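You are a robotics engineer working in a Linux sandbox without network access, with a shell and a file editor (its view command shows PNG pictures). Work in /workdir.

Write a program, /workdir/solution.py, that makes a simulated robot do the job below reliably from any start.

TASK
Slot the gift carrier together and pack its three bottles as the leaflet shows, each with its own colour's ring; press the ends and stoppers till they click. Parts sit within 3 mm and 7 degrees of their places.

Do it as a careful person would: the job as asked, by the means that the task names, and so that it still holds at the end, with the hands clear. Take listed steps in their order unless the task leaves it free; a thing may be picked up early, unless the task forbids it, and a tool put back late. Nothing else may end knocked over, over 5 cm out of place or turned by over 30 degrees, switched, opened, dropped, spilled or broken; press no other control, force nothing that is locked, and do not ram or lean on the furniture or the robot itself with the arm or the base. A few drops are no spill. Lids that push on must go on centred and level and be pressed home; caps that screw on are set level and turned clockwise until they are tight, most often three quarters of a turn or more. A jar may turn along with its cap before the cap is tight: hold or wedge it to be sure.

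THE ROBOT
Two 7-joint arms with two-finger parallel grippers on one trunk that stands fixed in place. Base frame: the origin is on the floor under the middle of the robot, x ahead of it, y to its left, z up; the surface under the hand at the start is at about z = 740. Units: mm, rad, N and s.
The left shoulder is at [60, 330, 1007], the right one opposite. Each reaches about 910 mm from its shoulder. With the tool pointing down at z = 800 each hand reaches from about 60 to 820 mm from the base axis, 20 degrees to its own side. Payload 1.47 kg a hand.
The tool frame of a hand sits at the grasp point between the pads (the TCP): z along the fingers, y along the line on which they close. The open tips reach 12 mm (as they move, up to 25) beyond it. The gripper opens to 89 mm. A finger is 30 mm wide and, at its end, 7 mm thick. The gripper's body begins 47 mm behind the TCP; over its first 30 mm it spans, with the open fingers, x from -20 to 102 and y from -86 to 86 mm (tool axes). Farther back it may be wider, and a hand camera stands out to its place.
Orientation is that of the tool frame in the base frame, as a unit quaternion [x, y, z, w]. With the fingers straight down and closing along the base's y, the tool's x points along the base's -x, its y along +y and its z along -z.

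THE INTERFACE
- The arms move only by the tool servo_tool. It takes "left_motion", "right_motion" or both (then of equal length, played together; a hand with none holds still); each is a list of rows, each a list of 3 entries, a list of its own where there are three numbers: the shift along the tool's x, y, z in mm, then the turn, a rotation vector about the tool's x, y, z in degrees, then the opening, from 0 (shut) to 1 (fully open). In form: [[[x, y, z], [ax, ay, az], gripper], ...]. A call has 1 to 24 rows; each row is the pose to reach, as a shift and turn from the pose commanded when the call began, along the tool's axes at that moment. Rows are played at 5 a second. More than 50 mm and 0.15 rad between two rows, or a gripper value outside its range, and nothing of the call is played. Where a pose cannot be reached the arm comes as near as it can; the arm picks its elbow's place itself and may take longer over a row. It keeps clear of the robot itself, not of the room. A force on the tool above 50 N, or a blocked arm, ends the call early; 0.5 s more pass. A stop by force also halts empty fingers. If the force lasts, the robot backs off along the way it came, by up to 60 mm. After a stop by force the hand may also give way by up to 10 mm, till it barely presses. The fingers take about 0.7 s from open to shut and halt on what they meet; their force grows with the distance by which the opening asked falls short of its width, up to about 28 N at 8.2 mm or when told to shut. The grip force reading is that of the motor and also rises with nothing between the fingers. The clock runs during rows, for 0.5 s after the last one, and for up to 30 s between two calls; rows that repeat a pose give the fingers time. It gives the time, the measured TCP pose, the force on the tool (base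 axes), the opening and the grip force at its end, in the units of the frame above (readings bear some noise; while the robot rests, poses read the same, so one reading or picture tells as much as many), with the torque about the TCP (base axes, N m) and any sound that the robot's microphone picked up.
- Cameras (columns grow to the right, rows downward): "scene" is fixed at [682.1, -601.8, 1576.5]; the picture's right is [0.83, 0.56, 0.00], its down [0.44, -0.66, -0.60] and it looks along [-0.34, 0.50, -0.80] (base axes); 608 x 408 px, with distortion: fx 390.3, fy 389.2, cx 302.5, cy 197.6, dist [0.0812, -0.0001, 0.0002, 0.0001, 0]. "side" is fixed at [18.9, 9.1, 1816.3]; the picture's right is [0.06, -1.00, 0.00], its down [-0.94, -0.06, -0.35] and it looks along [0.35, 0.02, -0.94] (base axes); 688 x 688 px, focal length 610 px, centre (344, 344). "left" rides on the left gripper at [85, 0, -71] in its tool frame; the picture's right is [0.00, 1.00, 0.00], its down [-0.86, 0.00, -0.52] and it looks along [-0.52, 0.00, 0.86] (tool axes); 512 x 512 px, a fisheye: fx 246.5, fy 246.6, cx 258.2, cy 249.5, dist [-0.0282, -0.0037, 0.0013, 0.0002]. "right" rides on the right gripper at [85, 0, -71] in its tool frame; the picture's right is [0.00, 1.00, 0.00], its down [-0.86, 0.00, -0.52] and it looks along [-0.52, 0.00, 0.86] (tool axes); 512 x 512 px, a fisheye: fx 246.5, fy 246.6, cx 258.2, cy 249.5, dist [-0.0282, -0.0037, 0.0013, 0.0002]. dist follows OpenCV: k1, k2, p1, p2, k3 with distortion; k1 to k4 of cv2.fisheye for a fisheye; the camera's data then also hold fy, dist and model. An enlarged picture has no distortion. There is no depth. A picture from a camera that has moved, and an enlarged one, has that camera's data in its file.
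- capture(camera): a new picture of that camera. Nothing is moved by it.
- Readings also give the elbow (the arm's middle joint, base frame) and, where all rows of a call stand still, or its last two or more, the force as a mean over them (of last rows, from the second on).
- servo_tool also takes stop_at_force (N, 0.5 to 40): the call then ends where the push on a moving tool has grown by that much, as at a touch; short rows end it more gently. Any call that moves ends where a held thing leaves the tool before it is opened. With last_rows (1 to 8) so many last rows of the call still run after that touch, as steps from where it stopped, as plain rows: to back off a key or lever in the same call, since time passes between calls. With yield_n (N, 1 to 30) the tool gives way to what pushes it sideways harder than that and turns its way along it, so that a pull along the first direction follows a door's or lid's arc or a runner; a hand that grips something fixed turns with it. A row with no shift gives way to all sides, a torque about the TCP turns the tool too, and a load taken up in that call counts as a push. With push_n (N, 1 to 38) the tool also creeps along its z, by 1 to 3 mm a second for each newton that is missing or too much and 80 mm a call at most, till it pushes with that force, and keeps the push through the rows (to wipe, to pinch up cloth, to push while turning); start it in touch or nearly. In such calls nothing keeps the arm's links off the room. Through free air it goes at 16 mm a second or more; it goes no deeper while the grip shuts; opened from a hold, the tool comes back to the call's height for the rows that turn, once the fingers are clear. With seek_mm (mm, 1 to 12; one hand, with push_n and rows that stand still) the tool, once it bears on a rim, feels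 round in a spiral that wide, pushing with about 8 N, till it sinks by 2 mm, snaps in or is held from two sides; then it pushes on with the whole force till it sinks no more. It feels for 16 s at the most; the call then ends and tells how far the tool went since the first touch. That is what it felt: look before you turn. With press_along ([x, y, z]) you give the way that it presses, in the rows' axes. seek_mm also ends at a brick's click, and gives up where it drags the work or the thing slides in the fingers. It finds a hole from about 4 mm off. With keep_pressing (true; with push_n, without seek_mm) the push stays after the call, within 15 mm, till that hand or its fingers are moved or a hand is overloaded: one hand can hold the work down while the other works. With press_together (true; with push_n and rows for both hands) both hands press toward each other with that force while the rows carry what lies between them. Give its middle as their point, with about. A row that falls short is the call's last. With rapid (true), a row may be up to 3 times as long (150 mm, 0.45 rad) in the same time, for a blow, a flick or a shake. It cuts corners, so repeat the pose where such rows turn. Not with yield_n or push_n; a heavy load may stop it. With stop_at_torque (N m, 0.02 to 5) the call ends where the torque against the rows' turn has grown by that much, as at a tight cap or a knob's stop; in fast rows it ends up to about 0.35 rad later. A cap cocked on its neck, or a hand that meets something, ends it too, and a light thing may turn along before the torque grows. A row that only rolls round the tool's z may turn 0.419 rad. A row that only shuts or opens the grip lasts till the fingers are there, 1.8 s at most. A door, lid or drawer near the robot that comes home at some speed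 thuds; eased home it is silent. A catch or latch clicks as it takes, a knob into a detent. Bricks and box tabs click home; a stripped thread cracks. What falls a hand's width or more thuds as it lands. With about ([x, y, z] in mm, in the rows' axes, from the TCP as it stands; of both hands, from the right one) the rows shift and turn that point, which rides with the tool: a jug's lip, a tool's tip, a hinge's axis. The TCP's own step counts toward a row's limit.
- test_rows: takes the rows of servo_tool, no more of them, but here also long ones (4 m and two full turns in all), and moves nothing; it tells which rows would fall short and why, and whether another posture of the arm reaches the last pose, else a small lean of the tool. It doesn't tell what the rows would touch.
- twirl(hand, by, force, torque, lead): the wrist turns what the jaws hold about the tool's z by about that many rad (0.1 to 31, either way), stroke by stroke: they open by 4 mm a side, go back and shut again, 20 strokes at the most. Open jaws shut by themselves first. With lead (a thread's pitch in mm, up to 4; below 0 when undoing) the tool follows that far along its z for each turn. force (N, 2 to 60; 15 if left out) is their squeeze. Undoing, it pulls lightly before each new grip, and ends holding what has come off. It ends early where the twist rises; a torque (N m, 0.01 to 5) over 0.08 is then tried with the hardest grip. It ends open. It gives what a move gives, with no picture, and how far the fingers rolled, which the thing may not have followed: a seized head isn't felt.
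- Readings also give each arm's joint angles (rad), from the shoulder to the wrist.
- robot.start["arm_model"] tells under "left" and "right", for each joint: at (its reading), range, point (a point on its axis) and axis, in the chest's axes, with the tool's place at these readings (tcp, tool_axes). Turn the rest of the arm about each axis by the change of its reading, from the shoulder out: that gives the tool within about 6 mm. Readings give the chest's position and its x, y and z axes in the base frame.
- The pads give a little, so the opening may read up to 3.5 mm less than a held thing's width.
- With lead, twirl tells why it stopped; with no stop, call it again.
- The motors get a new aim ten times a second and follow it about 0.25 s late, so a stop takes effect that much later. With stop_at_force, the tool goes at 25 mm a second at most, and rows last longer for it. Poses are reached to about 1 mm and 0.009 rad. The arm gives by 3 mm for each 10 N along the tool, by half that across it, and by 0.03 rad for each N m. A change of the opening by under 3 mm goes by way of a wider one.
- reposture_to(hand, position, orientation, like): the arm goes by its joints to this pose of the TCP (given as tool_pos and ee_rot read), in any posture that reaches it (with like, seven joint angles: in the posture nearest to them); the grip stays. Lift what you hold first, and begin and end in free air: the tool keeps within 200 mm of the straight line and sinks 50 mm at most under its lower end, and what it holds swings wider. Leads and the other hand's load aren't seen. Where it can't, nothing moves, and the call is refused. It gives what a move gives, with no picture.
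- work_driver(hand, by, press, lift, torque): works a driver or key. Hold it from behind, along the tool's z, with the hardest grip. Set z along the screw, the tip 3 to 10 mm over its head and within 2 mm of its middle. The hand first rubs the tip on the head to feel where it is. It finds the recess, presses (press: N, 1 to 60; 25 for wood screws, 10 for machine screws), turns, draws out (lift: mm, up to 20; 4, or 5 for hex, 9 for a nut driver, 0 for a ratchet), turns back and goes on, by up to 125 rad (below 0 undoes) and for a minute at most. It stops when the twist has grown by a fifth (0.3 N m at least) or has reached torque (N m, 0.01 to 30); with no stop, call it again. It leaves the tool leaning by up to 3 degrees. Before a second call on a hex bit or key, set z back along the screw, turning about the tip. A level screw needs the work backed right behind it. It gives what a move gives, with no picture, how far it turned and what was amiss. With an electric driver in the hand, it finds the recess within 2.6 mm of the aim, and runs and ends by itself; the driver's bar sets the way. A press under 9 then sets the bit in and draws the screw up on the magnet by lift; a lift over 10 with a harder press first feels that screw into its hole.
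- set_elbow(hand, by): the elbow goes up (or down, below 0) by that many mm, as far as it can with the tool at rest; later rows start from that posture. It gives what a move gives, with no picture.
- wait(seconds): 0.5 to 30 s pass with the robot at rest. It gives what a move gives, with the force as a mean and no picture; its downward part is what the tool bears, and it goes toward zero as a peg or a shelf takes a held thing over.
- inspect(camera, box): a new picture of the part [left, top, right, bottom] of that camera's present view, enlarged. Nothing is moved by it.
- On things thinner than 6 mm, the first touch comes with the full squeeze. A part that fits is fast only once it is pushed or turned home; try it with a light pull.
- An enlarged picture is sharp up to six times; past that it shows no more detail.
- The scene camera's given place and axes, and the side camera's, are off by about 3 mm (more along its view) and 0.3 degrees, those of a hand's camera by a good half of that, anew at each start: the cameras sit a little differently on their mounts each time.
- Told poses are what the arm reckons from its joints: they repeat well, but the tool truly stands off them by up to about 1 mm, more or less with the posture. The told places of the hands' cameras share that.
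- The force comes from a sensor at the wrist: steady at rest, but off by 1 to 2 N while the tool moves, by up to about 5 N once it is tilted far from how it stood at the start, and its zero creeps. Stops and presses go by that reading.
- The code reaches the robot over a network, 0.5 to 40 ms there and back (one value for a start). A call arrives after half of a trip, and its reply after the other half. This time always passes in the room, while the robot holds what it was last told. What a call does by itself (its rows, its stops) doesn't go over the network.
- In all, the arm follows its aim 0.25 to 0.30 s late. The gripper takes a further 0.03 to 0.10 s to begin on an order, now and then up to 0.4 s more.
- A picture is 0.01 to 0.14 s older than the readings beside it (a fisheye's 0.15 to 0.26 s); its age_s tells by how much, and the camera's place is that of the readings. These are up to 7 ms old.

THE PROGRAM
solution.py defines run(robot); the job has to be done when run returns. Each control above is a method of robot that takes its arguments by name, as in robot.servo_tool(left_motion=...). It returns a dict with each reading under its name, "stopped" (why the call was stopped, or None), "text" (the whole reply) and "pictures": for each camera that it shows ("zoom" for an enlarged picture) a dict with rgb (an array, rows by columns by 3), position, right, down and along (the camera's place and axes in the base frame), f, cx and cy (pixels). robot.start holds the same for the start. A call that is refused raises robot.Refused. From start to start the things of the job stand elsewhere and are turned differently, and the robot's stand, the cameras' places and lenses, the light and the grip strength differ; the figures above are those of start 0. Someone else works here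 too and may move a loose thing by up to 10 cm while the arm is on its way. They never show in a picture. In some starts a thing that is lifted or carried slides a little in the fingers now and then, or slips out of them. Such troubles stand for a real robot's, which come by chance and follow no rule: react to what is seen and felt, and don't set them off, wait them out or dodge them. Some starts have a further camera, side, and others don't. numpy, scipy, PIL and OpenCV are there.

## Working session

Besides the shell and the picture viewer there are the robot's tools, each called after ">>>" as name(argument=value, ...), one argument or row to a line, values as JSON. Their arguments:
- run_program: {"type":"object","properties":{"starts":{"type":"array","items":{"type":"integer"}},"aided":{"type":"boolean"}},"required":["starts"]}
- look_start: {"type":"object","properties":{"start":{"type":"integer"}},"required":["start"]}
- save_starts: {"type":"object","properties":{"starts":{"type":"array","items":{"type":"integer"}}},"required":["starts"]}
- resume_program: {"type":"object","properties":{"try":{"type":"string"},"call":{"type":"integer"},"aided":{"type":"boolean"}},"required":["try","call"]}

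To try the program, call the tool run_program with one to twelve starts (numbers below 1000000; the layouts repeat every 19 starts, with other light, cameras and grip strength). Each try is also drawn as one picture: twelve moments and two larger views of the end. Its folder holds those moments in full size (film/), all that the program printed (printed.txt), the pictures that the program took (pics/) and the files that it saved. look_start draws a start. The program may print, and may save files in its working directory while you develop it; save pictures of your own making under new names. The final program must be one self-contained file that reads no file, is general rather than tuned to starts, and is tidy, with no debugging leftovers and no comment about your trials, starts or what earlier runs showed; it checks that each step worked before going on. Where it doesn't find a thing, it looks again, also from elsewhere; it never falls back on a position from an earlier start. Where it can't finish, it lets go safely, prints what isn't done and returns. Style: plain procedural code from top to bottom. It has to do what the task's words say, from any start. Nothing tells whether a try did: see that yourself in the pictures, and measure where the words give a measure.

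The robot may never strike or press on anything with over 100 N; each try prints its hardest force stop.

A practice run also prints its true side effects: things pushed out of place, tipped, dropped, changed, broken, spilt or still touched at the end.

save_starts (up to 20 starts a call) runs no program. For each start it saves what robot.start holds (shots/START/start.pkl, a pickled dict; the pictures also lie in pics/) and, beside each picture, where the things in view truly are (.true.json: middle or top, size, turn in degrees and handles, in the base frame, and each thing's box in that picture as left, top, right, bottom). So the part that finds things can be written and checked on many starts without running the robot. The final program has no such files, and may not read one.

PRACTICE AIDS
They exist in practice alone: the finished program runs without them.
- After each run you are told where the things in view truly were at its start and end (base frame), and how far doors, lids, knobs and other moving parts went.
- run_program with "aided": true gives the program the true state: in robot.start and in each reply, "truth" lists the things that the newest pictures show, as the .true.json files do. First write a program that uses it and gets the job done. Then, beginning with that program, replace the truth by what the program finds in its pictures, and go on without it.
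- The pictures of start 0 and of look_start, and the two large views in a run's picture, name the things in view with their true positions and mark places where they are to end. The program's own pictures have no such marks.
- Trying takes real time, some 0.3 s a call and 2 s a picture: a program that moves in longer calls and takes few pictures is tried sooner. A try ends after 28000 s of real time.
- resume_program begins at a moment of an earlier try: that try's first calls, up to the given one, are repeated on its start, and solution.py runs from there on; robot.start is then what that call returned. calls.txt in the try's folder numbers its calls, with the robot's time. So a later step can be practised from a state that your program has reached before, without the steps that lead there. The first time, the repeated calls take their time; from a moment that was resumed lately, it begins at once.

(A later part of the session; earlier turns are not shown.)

```bash
cd /workdir && cat src/a_shapes.py src/b_vision.py
```

```text
"""Slots the gift carrier together and packs it in the leaflet's order.

Poses are 4 x 4 matrices in the base frame; lengths are in mm, angles in degrees.
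A thing is a dict with its kind, colour, pose and state. Its frame lies at the middle
of its underside, with x along its length and z up.
"""
from functools import lru_cache
from itertools import product

import cv2
import numpy as np
from numpy.linalg import inv as inverse
from scipy import fft
from scipy.ndimage import gaussian_filter
from scipy.spatial.transform import Rotation

TABLE = 740.0
TRAY_FLOOR = 746.0
UP = np.array([0.0, 0.0, 1.0])
HANDS = ("left", "right")
SHOULDER = {"left": np.array([60.0, 330.0, 1007.0]), "right": np.array([60.0, -330.0, 1007.0])}
OUTWARD = {"left": 1.0, "right": -1.0}
BOTTLE_ORDER = ("red", "yellow", "blue")


# ---------------------------------------------------------------- poses

def shift(x=0.0, y=0.0, z=0.0):
    pose = np.eye(4)
    pose[:3, 3] = x, y, z
    return pose


def turn(x=0.0, y=0.0, z=0.0):
    pose = np.eye(4)
    pose[:3, :3] = Rotation.from_rotvec(np.radians([x, y, z])).as_matrix()
    return pose


def twist(six):
    return shift(*six[:3]) @ turn(*six[3:])


def untwist(pose):
    return np.r_[pose[:3, 3], Rotation.from_matrix(pose[:3, :3]).as_rotvec(degrees=True)]


def carry(pose, points):
    return np.asarray(points, float) @ pose[:3, :3].T + pose[:3, 3]


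def standing(x, y, z, yaw=0.0):
    return shift(x, y, z) @ turn(z=yaw)


def yaw_of(pose):
    return np.degrees(np.arctan2(pose[1, 0], pose[0, 0]))


def wrap(angle, period=360.0):
    return (angle + period / 2) % period - period / 2


def unit(vectors):
    return vectors / (np.linalg.norm(vectors, axis=-1, keepdims=True) + 1e-12)


def spaced(low, high, gap):
    return np.linspace(low, high, int(np.ceil(abs(high - low) / gap)) + 1)


# ---------------------------------------------------------------- shapes
# An edge sample is a row: point, tangent, the normals of its two faces, and 1 where the
# surface has the thing's own colour. A solid is a row: middle, half sizes, 1 if round.

def box(x0, x1, y0, y1, z0, z1):
    return [(x0 + x1) / 2, (y0 + y1) / 2, (z0 + z1) / 2, abs(x1 - x0) / 2, abs(y1 - y0) / 2, abs(z1 - z0) / 2, 0]


def post(radius, z0, z1, x=0.0, y=0.0):
    return [x, y, (z0 + z1) / 2, radius, radius, (z1 - z0) / 2, 1]


def line_edge(start, stop, first, second, gap):
    start, stop = np.array(start, float), np.array(stop, float)
    count = max(1, round(np.linalg.norm(stop - start) / gap))
    return [np.r_[start + (stop - start) * (i + 0.5) / count, unit(stop - start), first, second, 1]
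            for i in range(count)]


def prism_edges(outlines, low, high, gap):
    """Edges of outlines in the xy plane drawn out along z; holes run clockwise."""
    rows = []
    for outline in outlines:
        corners = np.array(outline, float)
        runs = unit(np.roll(corners, -1, 0) - corners)
        normals = np.c_[runs[:, 1], -runs[:, 0], np.zeros(len(runs))]
        for i, corner in enumerate(corners):
            following = corners[(i + 1) % len(corners)]
            rows += line_edge([*corner, high], [*following, high], UP, normals[i], gap)
            rows += line_edge([*corner, low], [*following, low], -UP, normals[i], gap)
            if normals[i] @ normals[i - 1] < 0.8:
                rows += line_edge([*corner, low], [*corner, high], normals[i], normals[i - 1], gap)
    return np.array(rows)


def mirrored(half):
    return half + [(-x, y) for x, y in half[::-1]]


def oblong(x, y, half_x, half_y):
    return [(x + half_x, y - half_y), (x + half_x, y + half_y), (x - half_x, y + half_y), (x - half_x, y - half_y)]


def round_hole(x, radius):
    return [(x + radius * np.cos(a), -radius * np.sin(a)) for a in np.arange(12) * np.pi / 6]


def plate(outlines, thickness, blocks):
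    """An upright plate: outlines and blocks (x0, x1, z0, z1) are given in its xz plane."""
    edges = prism_edges(outlines, -thickness / 2, thickness / 2, 3.0)
    edges[:, :12] = (edges[:, :12].reshape(-1, 3) @ turn(x=90)[:3, :3].T).reshape(-1, 12)
    solids = [box(x0, x1, -thickness / 2, thickness / 2, z0, z1) for x0, x1, z0, z1 in blocks]
    return {"edges": edges, "solids": np.array(solids), "barrels": [], "patches": edges[:, :3] * [1, 0.4, 1]}


def slab(outlines, height, solids, gap=3.0):
    edges = prism_edges(outlines, 0.0, height, gap)
    return {"edges": edges, "solids": np.array(solids), "barrels": [],
            "patches": edges[edges[:, 2] == height, :3] * [0.97, 0.6, 1]}


def lathe(profile, solids, gap):
    """A round thing; the profile lists radius, height, and 1 where the next stretch has the own colour."""
    rows, barrels, patches = [], [], []
    runs = unit(np.diff(np.array(profile, float)[:, :2], axis=0))
    for i in range(1, len(profile) - 1):
        radius, height, own = profile[i]
        count = max(16, round(2 * np.pi * radius / gap))
        for angle in np.arange(count) * 2 * np.pi / count:
            out = np.array([np.cos(angle), np.sin(angle), 0.0])
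            normals = [run[1] * out - run[0] * UP for run in runs[i - 1:i + 1]]
            rows.append(np.r_[radius * out + height * UP, np.cross(UP, out), normals[0], normals[1],
                              own * profile[i - 1][2]])
            if own:
                patches.append((radius + profile[i + 1][0]) / 2 * out + (height + profile[i + 1][1]) / 2 * UP)
        if profile[i + 1][0] == radius and profile[i + 1][1] > height:
            barrels += [(radius, z, own) for z in spaced(height, profile[i + 1][1], gap)[1:-1]]
    return {"edges": np.array(rows), "solids": np.array(solids), "barrels": barrels, "patches": np.array(patches)}


def tray(fittings):
    walls = [box(-148, 148, -129, 129, 0, 6), box(143, 148, -129, 129, 0, 47), box(-148, -143, -129, 129, 0, 12),
             box(-148, 148, 124, 129, 0, 12), box(-148, 148, -129, -124, 0, 12)]
    return slab([oblong(0, 0, 148, 129)], 10.0, walls + fittings, 6.0)


SHAPES = {
    "floor": slab([oblong(0, 0, 112, 46), oblong(94.5, 0, 5, 22.5)[::-1], oblong(-94.5, 0, 5, 22.5)[::-1]], 16.0,
                  [box(-112, 112, -46, 46, 0, 16)]),
    "end": plate([mirrored([(22, 0), (22, 11), (46, 11), (46, 64.5), (42, 68.5), (36.5, 68.5), (34.5, 64.5),
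                            (34.5, 43.5), (27.5, 43.5), (27.5, 64.5), (25.5, 68.5), (22, 68.5), (22, 205),
                            (13, 214)]), oblong(0, 193, 8.5, 6.7)[::-1]], 9.0,
                 [(-22, 22, 0, 186.3), (-46, 46, 11, 43.5), (34.5, 46, 11, 67), (-46, -34.5, 11, 67),
                  (-27.5, 27.5, 11, 67), (8.5, 22, 186, 207), (-22, -8.5, 186, 207), (-15, 15, 199.7, 214)]),
    "side": plate([mirrored([(87.5, 0), (89.5, 4), (89.5, 25), (99.5, 25), (99.5, 4), (101.5, 0), (112, 0),
                             (112, 46), (108, 50), (36.85, 50), (34.85, 46), (34.85, 30), (27.65, 30),
                             (27.65, 46), (25.65, 50)])], 6.0,
                  [(-89.5, 89.5, 0, 30), (99.5, 112, 0, 47), (-112, -99.5, 0, 47), (34.85, 109, 25, 50),
                   (-109, -34.85, 25, 50), (-27.65, 27.65, 25, 50)]),
    "divider": plate([mirrored([(25.5, 0), (27.5, 4), (27.5, 20), (34.5, 20), (34.5, 4), (36.5, 0), (44, 0),
                                (44, 48), (40, 52)])], 6.0,
                     [(-27.5, 27.5, 0, 20), (34.5, 44, 0, 20), (-44, -34.5, 0, 20), (-44, 44, 20, 49),
                      (-41, 41, 20, 52)]),
    "bar": slab([mirrored([(116, -8), (120, -6), (120, 6), (116, 8)]), round_hole(106.6, 3.5),
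                 round_hole(-106.6, 3.5)], 12.0, [box(-119, 119, -8, 8, 0, 12)]),
    "bar on edge": slab([oblong(0, 0, 120, 6)], 16.0, [box(-119, 119, -6, 6, 0, 16)]),
    "bottle": lathe([(0, 0, 0), (27, 2, 0), (27, 13, 1), (27, 65, 0), (27, 71, 1), (27, 94, 0), (12.5, 112, 0),
                     (13, 122, 1), (13, 136, 0), (13, 149.5, 0), (0, 150, 0)],
                    [post(27, 0, 96), post(19, 96, 105), post(13, 96, 150)], 3.0),
    "ring": lathe([(15, 0, 0), (23, 0, 0), (23, 12, 0), (21.2, 12, 1), (16.8, 12, 0), (15, 12, 0), (15, 0, 0)],
                  [post(23, 0, 12)], 2.0),
    "stopper": lathe([(0, 0, 0), (8.8, 2, 0), (8.8, 12, 1), (14, 12, 1), (14, 23.5, 1), (11.8, 26, 1), (0, 26, 1)],
                     [post(8.8, 0, 12), post(14, 12, 24.5)], 1.5),
    "peg": lathe([(0, 0, 0), (3, 1, 0), (3, 18, 1), (6.5, 18, 1), (6.5, 32.5, 1), (5, 34, 1), (0, 34, 1)],
                 [post(3, 0, 18), post(6.5, 18, 33)], 1.2),
    "parts tray": tray([post(7.5, 6, 18, x, -102) for x in (55, 105)]
                       + [box(-36, -8, y - 5, y + 5, 6, 26) for y in (-71, 71)]
                       + [box(x - 8, x + 8, -60, 60, 6, 18) for x in (-76, -121)]
                       + [box(49, 109, y - 9, y + 9, 6, 16) for y in (100, 52, 4, -42)]),
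    "bottle tray": tray([post(13, 6, 16, -95, y) for y in (-80, 0, 80)]),
    "leaflet": slab([oblong(148.5, 0, 148.5, 210)], 2.0, [box(0, 297, -210, 210, -1, 2)], 10.0),
}
LEAFLET_LEAN = turn(y=-59)


def finger_reach(width):
    return np.sqrt(55.0 ** 2 - (width / 2 - 9) ** 2) - 30


def hand_solids(width):
    """The gripper and its camera as boxes in the tool frame."""
    tip, pad, knuckle = finger_reach(width), width / 2, 52.5 + 0.4 * width
    solids = [box(-23, 23, -52, 52, -47, -80), box(-29, 29, -52, 52, -80, -110), box(-35, 35, -52, 52, -110, -145),
              box(-56, -30, -17, 17, -82, -120), box(72, 105, -24, 24, -66, -110), box(30, 100, -16, 16, -105, -135)]
    for side in (1, -1):
        solids += [box(-15.5, 15.5, side * pad, side * (pad + 7), tip - 10, tip),
                   box(-15.5, 15.5, side * pad, side * (pad + 14), tip - 39, tip - 10)]
        for part in (0.2, 0.5, 0.8):
            outer = pad + 14 + (knuckle - pad - 14) * (part + 0.2)
            low = tip - 31 + (-9 - tip) * (part - 0.15) / 0.65
            solids.append(box(-18, 18, side * pad, side * outer, -70, low))
    return np.array(solids)


def surface_points(solids, gap):
    points = []
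    for solid in solids:
        grid = np.stack(np.meshgrid(*[spaced(-half, half, gap) for half in solid[3:6]]), -1).reshape(-1, 3)
        grid = grid[(np.abs(grid) > solid[3:6] - 1e-6).any(1)]
        if solid[6]:
            grid[:, :2] = unit(grid[:, :2]) * np.abs(grid[:, :2]).max(1, keepdims=True)
        points.append(grid + solid[:3])
    return np.concatenate(points)


def new_thing(kind, colour, pose):
    return {"kind": kind, "colour": colour, "pose": pose, "state": "loose", "seat": np.eye(4)}


def name_of(thing):
    return f"{thing['colour']} {thing['kind']}" if thing["kind"] in ("bottle", "ring") else thing["kind"]


def middle_of(thing):
    solids = SHAPES[thing["kind"]]["solids"]
    low, high = (solids[:, :3] - solids[:, 3:6]).min(0), (solids[:, :3] + solids[:, 3:6]).max(0)
    return carry(thing["pose"], (low + high) / 2), np.linalg.norm(high - low) / 2


# ---------------------------------------------------------------- cameras

def project(view, points):
    x, y, z = ((points - view["pose"][:3, 3]) @ view["pose"][:3, :3]).T
    k = view["dist"]
    if view["model"] == "fisheye":
        radius = np.hypot(x, y) + 1e-9
        angle = np.arctan2(radius, z)
        scale = angle * np.polyval([k[3], k[2], k[1], k[0], 1], angle ** 2) / radius
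        scale = np.where(angle < 1.0, scale, 1e3)
    else:
        depth = np.maximum(z, 1e-3)
        square = np.minimum((x * x + y * y) / depth ** 2, 2.0)
        scale = (1 + k[0] * square + k[1] * square ** 2) / depth
    return np.c_[x * scale, y * scale] * view["focal"] + view["centre"]


def in_picture(view, pixels, border=3):
    rows, columns = view["rgb"].shape[:2]
    return ((pixels >= border) & (pixels <= [columns - 1 - border, rows - 1 - border])).all(-1)


def hidden_by(solids, pose, eye, points, grow):
    """Which of the points the solids hide from the eye."""
    back = inverse(pose)
    starts = carry(back, points)
    rays = carry(back, eye) - starts
    rays[np.abs(rays) < 1e-6] = 1e-6
    offsets = starts[:, None] - solids[:, :3]
    halves = np.maximum(solids[:, 3:6] + grow, 0.1)
    near, far = (-halves - offsets) / rays[:, None], (halves - offsets) / rays[:, None]
    enter, leave = np.minimum(near, far).max(2), np.maximum(near, far).min(2)
    if solids[:, 6].any():
        flat = (rays[:, :2] ** 2).sum(1)[:, None]
        closest = -(offsets[..., :2] * rays[:, None, :2]).sum(2) / flat
        square = closest ** 2 - ((offsets[..., :2] ** 2).sum(2) - halves[:, 0] ** 2) / flat
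        span = np.where(solids[:, 6] > 0, np.sign(square) * np.sqrt(np.abs(square)), np.inf)
        enter, leave = np.maximum(enter, closest - span), np.minimum(leave, closest + span)
    return ((enter < leave) & (leave > 0) & (enter < 1)).any(1)


def clear_at(view, pixels):
    spots = np.clip(np.round(pixels).astype(int), 0, np.array(view["clear"].shape[::-1]) - 1)
    return in_picture(view, pixels) & view["clear"][spots[..., 1], spots[..., 0]]


def rows_in_sight(rows, thing, view, others):
    """Those rows whose first three columns are a point of the thing that the view shows."""
    rows, eye = rows[clear_at(view, project(view, rows[:, :3]))], view["pose"][:3, 3]
    middle, size = middle_of(thing)
    for other in [other for other in others if other is not thing] + [thing] * (thing["kind"] != "ring"):
        centre, radius = middle_of(other)
        along = np.clip((centre - middle) @ (eye - middle) / ((eye - middle) @ (eye - middle)), 0, 1)
        if len(rows) and np.linalg.norm(middle + along * (eye - middle) - centre) < size + radius:
            grow = -0.8 if other is thing else 0.6
            rows = rows[~hidden_by(SHAPES[other["kind"]]["solids"], other["pose"], eye, rows[:, :3], grow)]
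    return rows


def edge_samples(thing, view, others):
    """The thing's edges that the view shows: points, tangents, and where its outline has it inside."""
    shape, pose, eye = SHAPES[thing["kind"]], thing["pose"], view["pose"][:3, 3]
    edges, local_eye = shape["edges"], carry(inverse(pose), view["pose"][:3, 3])
    sight = unit(local_eye - edges[:, :3])
    facing = np.c_[(sight * edges[:, 6:9]).sum(1), (sight * edges[:, 9:12]).sum(1)]
    inward = np.where(facing.min(1, keepdims=True) < 0.03, -unit(edges[:, 6:9] + edges[:, 9:12]), 0.0)
    rows = np.c_[edges[:, :6], inward, edges[:, 12]][facing.max(1) > 0.03]
    bearing, distance = np.arctan2(local_eye[1], local_eye[0]), np.hypot(*local_eye[:2])
    for radius, height, own in shape["barrels"]:
        if distance > 1.3 * radius:
            for angle in bearing + np.array([1, -1]) * np.arccos(radius / distance):
                out = np.array([np.cos(angle), np.sin(angle), 0.0])
                rows = np.vstack([rows, np.r_[radius * out + height * UP, UP, -out, own]])
    rows = np.c_[carry(pose, rows[:, :3]), rows[:, 3:6] @ pose[:3, :3].T, rows[:, 6:9] @ pose[:3, :3].T, rows[:, 9]]
    rows = rows[np.abs((unit(eye - rows[:, :3]) * rows[:, 3:6]).sum(1)) < 0.97]
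    return rows_in_sight(rows, thing, view, others)


# ---------------------------------------------------------------- colours
# A colour is a range of log(red / green), log(blue / green) and log brightness, each
# counted from the table's as the same camera sees it.

COLOURS = {
    "table": ((-0.09, 0.07), (-0.07, 0.09), (-0.9, 0.6)),
    "grey": ((0.04, 0.22), (-0.22, -0.02), (-1.5, -0.15)),
    "paper": ((0.06, 0.26), (-0.3, -0.06), (-0.1, 0.9)),
    "dark": ((0.25, 0.8), (-0.6, -0.1), (-2.2, 0.2)),
    "light": ((0.15, 0.6), (-0.9, -0.3), (-1.2, 0.7)),
    "green": ((-3.0, -0.15), (-3.0, -0.22), (-1.1, 0.6)),
    "glass": ((-2.0, 0.18), (-3.0, -0.3), (-3.0, -0.5)),
    "red": ((0.68, 5.0), (-1.0, 0.3), (-3.0, 0.5)),
    "yellow": ((0.1, 0.65), (-5.0, -0.78), (-1.8, 0.6)),
    "blue": ((-2.0, 0.45), (0.16, 5.0), (-3.0, 0.3)),
}


def table_colour(views):
    logs = np.log(np.concatenate([view["rgb"][::4, ::4].reshape(-1, 3) for view in views]) + 4.0)
    logs = logs[(logs.mean(1) > 4.1) & (logs[:, 2] - logs[:, 0] < 0.7) & (logs[:, 2] - logs[:, 1] < 0.35)]
    blueness = logs[:, 2] - logs[:, 0]
    low, high = np.percentile(blueness, [80, 96])
    return np.median(logs[(blueness >= low) & (blueness <= high)], 0)


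def likeness(view, rgb, colour):
    logs = np.log(rgb + np.float32(4)) - view["table"].astype(np.float32)
    marks = (logs[..., 0] - logs[..., 1], logs[..., 2] - logs[..., 1], logs.mean(-1))
    margins = [np.minimum(mark - low, high - mark) / soft
               for mark, (low, high), soft in zip(marks, COLOURS[colour], (0.08, 0.08, 0.3))]
    return np.clip(np.minimum.reduce(margins) + 0.5, 0, 1)


def colours_at(view, pixels):
    pixels = pixels.astype(np.float32)
    return cv2.remap(view["rgb"], pixels[..., 0], pixels[..., 1], cv2.INTER_LINEAR, borderMode=cv2.BORDER_REPLICATE)


def colour_share(thing, views, others):
    """How much of the thing has its own colour in the views."""
    shares = []
    for view in views:
        points = rows_in_sight(carry(thing["pose"], SHAPES[thing["kind"]]["patches"]), thing, view, others)
        if len(points):
            shares += list(likeness(view, colours_at(view, project(view, points)[None]), thing["colour"])[0])
    return float(np.mean(shares)) if shares else 0.0


def mask_out(view, solids, pose, grow):
    """Marks what the solids hide as not to be looked at."""
    mask = view["clear"].astype(np.uint8)
    for solid in solids + grow * np.array([0, 0, 0, 1, 1, 1, 0]):
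        points = carry(pose, surface_points([solid], max(4.0, solid[3:6].max() / 6)))
        points = points[unit(points - view["pose"][:3, 3]) @ view["pose"][:3, 2] > 0.55]
        if len(points) > 2:
            hull = cv2.convexHull(np.round(project(view, points)).astype(np.int32))
            cv2.fillConvexPoly(mask, hull, 0)
            cv2.polylines(mask, [hull], True, 0, 3)
    return dict(view, clear=mask > 0)


# ---------------------------------------------------------------- searching
# Pictures are laid on level planes. Where they agree on a colour and an outline, a thing's
# cross-section is there. A section: height, half length, half width (0: round), hole, colour.

GRID = 2.0
SECTIONS = {
    "floor": [(16, 112, 46, 0, None)],
    "bar": [(12, 120, 8, 0, None)],
    "end": [(212, 15, 4.5, 0, None), (150, 22, 4.5, 0, None), (40, 46, 4.5, 0, None)],
    "side": [(50, 110, 3, 0, None)],
    "divider": [(52, 42, 3, 0, None)],
    "bottle": [(40, 27, 0, 0, None), (86, 27, 0, 0, None), (150, 13, 0, 0, "glass")],
    "ring": [(12, 21.5, 0, 16.5, None)],
    "stopper": [(23, 14, 0, 0, None)],
    "peg": [(31, 6.5, 0, 0, None)],
    "parts tray": [(10, 148, 129, 0, None)],
    "bottle tray": [(10, 148, 129, 0, None)],
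    "leaflet": [(0, 20, 210, 0, None)],
}


def plane_points(area, height, gap):
    xs, ys = np.arange(area[0], area[1], gap), np.arange(area[2], area[3], gap)
    return np.stack(np.meshgrid(xs, ys, [height], indexing="ij"), -1)[:, :, 0]


def plane_maps(views, area, height, colour, gap=GRID):
    """How much of the colour lies on the plane, and its edges by twice their direction."""
    points = plane_points(area, height, gap)
    sums, weights = np.zeros((3,) + points.shape[:2], np.float32), np.zeros(points.shape[:2], np.float32)
    for view in views:
        pixels = project(view, points.reshape(-1, 3)).reshape(*points.shape[:2], 2)
        clear = cv2.erode(clear_at(view, pixels).astype(np.uint8), np.ones((3, 3)))
        if not clear.any():
            continue
        rgb = colours_at(view, np.clip(pixels, -9, 999))
        logs = np.log(rgb + np.float32(20))
        along, across = cv2.Sobel(logs, -1, 0, 1) / 8, cv2.Sobel(logs, -1, 1, 0) / 8
        strength = (along ** 2 + across ** 2).sum(2) + 0.004
        weight = clear * ((view["focal"][0] / np.linalg.norm(points - view["pose"][:3, 3], axis=2)) ** 2)
        sums += weight * np.array([likeness(view, rgb, colour), (along ** 2 - across ** 2).sum(2) / strength,
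                                   2 * (along * across).sum(2) / strength])
        weights += weight
    return sums / (weights + 0.15), weights


def section_stencil(section, yaw):
    _, half_x, half_y, hole, _ = section
    margin = 5 + min(half_x, half_y or half_x) / 5
    count = int((np.hypot(half_x, half_y) + margin) / GRID) + 2
    east, north = np.meshgrid(*[np.arange(-count, count + 1) * GRID] * 2, indexing="ij")
    cos, sin = np.cos(np.radians(yaw)), np.sin(np.radians(yaw))
    x, y = east * cos + north * sin, north * cos - east * sin
    outside = np.maximum(abs(x) - half_x, abs(y) - half_y) if half_y else np.hypot(x, y) - half_x
    if hole:
        outside = np.maximum(outside, hole - np.hypot(x, y))
    counts = ~((x > 0.8 * half_x) & (half_y > 5 * half_x))
    inner = np.clip(0.3 - outside / GRID, 0, 1) * (outside > -3 * margin)
    outer = (outside > 1) * (outside < margin + 1) * counts
    rim = np.exp(-(outside / 1.6) ** 2) * counts
    direction = 2 * np.arctan2(*np.gradient(outside)[::-1])
    return np.array([inner / inner.sum() - outer / outer.sum(), 0.7 * rim * np.cos(direction) / rim.sum(),
                     0.7 * rim * np.sin(direction) / rim.sum()], np.float32)


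def search(views, kind, colour, area, bases, yaws, count):
    """The likeliest poses of such a thing with its middle in the area, best first."""
    sections = SECTIONS[kind]
    pad = section_stencil(max(sections, key=lambda section: section[1]), 0).shape[1] // 2
    wide = np.array(area) + pad * GRID * np.array([-1, 1, -1, 1])
    layers = [[plane_maps(views, wide, base + section[0], section[4] or colour)[0] for section in sections]
              for base in bases]
    rows, columns = layers[0][0].shape[1:]
    size = fft.next_fast_len(rows, True), fft.next_fast_len(columns, True)
    layers = fft.rfft2(np.array(layers), size)
    best, chosen = np.full((rows - 2 * pad, columns - 2 * pad), -9.0), np.zeros((rows - 2 * pad, columns - 2 * pad, 2))
    for yaw in yaws:
        stencils = [section_stencil(section, yaw) for section in sections]
        stencils = [np.pad(stencil, [(0, 0)] + [(pad - stencil.shape[1] // 2, 0)] * 2) for stencil in stencils]
        spectra = np.conj([fft.rfft2(stencil, size) for stencil in stencils])
        for base, layer in zip(bases, layers):
            scores = fft.irfft2((layer * spectra).sum((0, 1)), size)[:best.shape[0], :best.shape[1]] / len(sections)
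            chosen[scores > best] = base, yaw
            best = np.maximum(best, scores)
    peaks = np.argwhere(best >= cv2.dilate(best, np.ones((9, 9))))
    peaks = peaks[np.argsort(-best[tuple(peaks.T)])[:count]]
    return [(best[i, j], standing(area[0] + i * GRID, area[2] + j * GRID, *chosen[i, j])) for i, j in peaks]


# ---------------------------------------------------------------- measuring

def edge_clues(thing, view, others, frame, reach):
    """For each edge sample, up to three picture edges near it.

    Gives their offsets in mm, their strengths, and how the sample's own offset changes with a
    twist of the thing about the frame and with a twist of the camera.
    """
    rows = edge_samples(thing, view, others)
    if len(rows) == 0:
        return np.zeros((0, 3)), np.zeros((0, 3)), np.zeros((0, 12))
    points = rows[:, :3]
    pixels = project(view, points)
    slopes = np.stack([project(view, points + 0.1 * axis) - pixels for axis in np.eye(3)], 2) * 10
    along = unit(np.einsum("nij,nj->ni", slopes, rows[:, 3:6]))
    across = along[:, ::-1] * [1, -1]
    facing = np.einsum("ni,nij->nj", across, slopes)
    scale = np.linalg.norm(facing, axis=1)
    facing /= scale[:, None]
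    stride = np.clip(scale / 3, 1, 2.5)[:, None]
    half = int(np.clip(reach * np.median(scale / stride[:, 0]) + 3, 5, 45))
    steps = np.arange(-half, half + 1) * stride
    line = pixels[:, None] + steps[..., None] * across[:, None]
    rgb = np.mean([colours_at(view, line + along[:, None] * stride[..., None] * aside) for aside in (-2, -1, 0, 1, 2)], 0)
    change = np.linalg.norm(rgb[:, 2:] - rgb[:, :-2], axis=2)
    contrast = change / (np.minimum(rgb[:, 2:], rgb[:, :-2]).mean(2) + 50)
    strength = contrast ** 2 / (contrast ** 2 + 0.12 ** 2)
    inward = np.sign((facing * rows[:, 6:9]).sum(1))[:, None]
    own = likeness(view, rgb, thing["colour"])
    inside = np.where(inward > 0, np.roll(own, -2, 1), np.roll(own, 2, 1))[:, 1:-1]
    strength *= np.where(inward == 0, 0.7, 1 - 0.6 * rows[:, 9:] * (1 - inside))
    before, middle, after = change[:, :-2], change[:, 1:-1], change[:, 2:]
    strength = strength[:, 1:-1] * (middle >= before) * (middle > after) * clear_at(view, line[:, 2:-2])
    offsets = steps[:, 2:-2] + stride * np.clip(0.5 * (after - before) / (2 * middle - before - after + 1e-6), -1, 1)
    offsets /= scale[:, None]
    order = np.argsort(-strength * np.exp(-0.5 * (offsets / reach) ** 2), 1)[:, :3]
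    columns = []
    for pose, sign in ((frame, 1), (view["pose"], -1)):
        normals = facing @ pose[:3, :3]
        columns += [sign * normals, sign * np.radians(np.cross(carry(inverse(pose), points), normals))]
    return np.take_along_axis(offsets, order, 1), np.take_along_axis(strength, order, 1), np.hstack(columns)


def all_clues(group, views, others, frame, reach):
    clues = [edge_clues(thing, view, others, frame, reach) for thing in group for view in views]
    return [np.concatenate(part) for part in zip(*clues)]


def weigh_clues(offsets, strengths, expected, blur):
    """The weight of each sample, and the offset that its picture edges speak for."""
    nearness = strengths * np.exp(-0.5 * ((offsets - expected[:, None]) / blur) ** 2)
    total = nearness.sum(1)
    return total / (total + 0.25), (nearness * offsets).sum(1) / (total + 1e-9)


def measure(group, views, others, spread, frame=None):
    """Moves the group as one onto its edges in the views; gives the share of edges that are met.

    The spread says how far off the group may be, along and about the axes of the frame.
    """
    spread = np.array(spread, float)
    start = frame = group[0]["pose"] if frame is None else frame
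    size = max(np.linalg.norm(middle_of(thing)[0] - frame[:3, 3]) + middle_of(thing)[1] for thing in group)
    reach = 2 * np.hypot(spread[:3].max(), 0.7 * size * np.radians(spread[3:].max())) + 1.5
    draws = np.random.default_rng(0).normal(size=(1200, 6)) * np.linspace(0, 1.3, 1200)[:, None]
    weights = np.zeros(0)
    for stage, (reach, blurs) in enumerate([(reach, (1.5, 1.0, 0.8)), (3.0, (0.8, 0.6, 0.5, 0.45, 0.45))]):
        offsets, strengths, slopes = all_clues(group, views, others, frame, reach)
        if len(offsets) < 8:
            return 0.0
        slopes, done, steps = slopes[:, :6], untwist(inverse(start) @ frame), np.zeros((1, 6))
        if stage == 0:
            few = slice(None, None, len(offsets) // 400 + 1)
            misses = offsets[few] - (draws * spread @ slopes[few].T)[..., None]
            scores = (strengths[few] / (1 + (misses / (0.8 + reach / 10)) ** 2)).max(2).mean(1)
            steps = (draws * spread)[np.argsort(0.002 * (draws ** 2).sum(1) - scores)[:8]]
        results = []
        for step in steps:
            for blur in blurs:
                weights, aims = weigh_clues(offsets, strengths, slopes @ step, blur)
                weighted = slopes.T * weights * min(1.0, 300 / len(weights))
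                step = np.linalg.solve(weighted @ slopes + np.diag(spread ** -2.0), weighted @ aims - done / spread ** 2)
            results.append((weights.mean() - 0.002 * ((step / spread) ** 2).sum(), step))
        moved = frame @ twist(max(results, key=lambda result: result[0])[1])
        for thing in group:
            thing["pose"] = moved @ inverse(frame) @ thing["pose"]
        frame = moved
    return float(weights.mean() / 0.75)


LIES_FLAT = (3.0, 3.0, 0.4, 0.08, 0.08, 2.0)
MOUNT_SPREAD = np.array([2.0, 2.0, 3.0, 0.2, 0.2, 0.2])


def true_mount(mount, views, things, others):
    """The camera's place on the hand that makes views from all round agree about the things."""
    start = mount
    for blur in (3.0, 2.0, 1.3, 0.8, 0.6, 0.5, 0.45):
        matrix, vector = np.diag(MOUNT_SPREAD ** -2.0), -untwist(inverse(start) @ mount) / MOUNT_SPREAD ** 2
        seen, parts = [dict(view, pose=view["tool"] @ mount) for view in views], []
        for thing in things:
            offsets, strengths, slopes = all_clues([thing], seen, others, thing["pose"], 2 * blur + 1.5)
            weights, aims = weigh_clues(offsets, strengths, np.zeros(len(offsets)), blur)
            weighted = slopes.T * weights * min(1.0, 1200 / (len(weights) + 1))
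            normal, pull = weighted @ slopes, weighted @ aims
            pull[2] -= (thing["pose"][2, 3] - thing["base"]) / LIES_FLAT[2] ** 2
            own = np.linalg.inv(normal[:6, :6] + np.diag(np.array(LIES_FLAT) ** -2.0))
            matrix += normal[6:, 6:] - normal[6:, :6] @ own @ normal[:6, 6:]
            vector += pull[6:] - normal[6:, :6] @ own @ pull[:6]
            parts.append((own @ pull[:6], own @ normal[:6, 6:]))
        step = np.linalg.solve(matrix, vector)
        mount = mount @ twist(step)
        for thing, (alone, coupling) in zip(things, parts):
            thing["pose"] = thing["pose"] @ twist((alone - coupling @ step) * [1, 1, 1, 0, 0, 1])
    return mount
```

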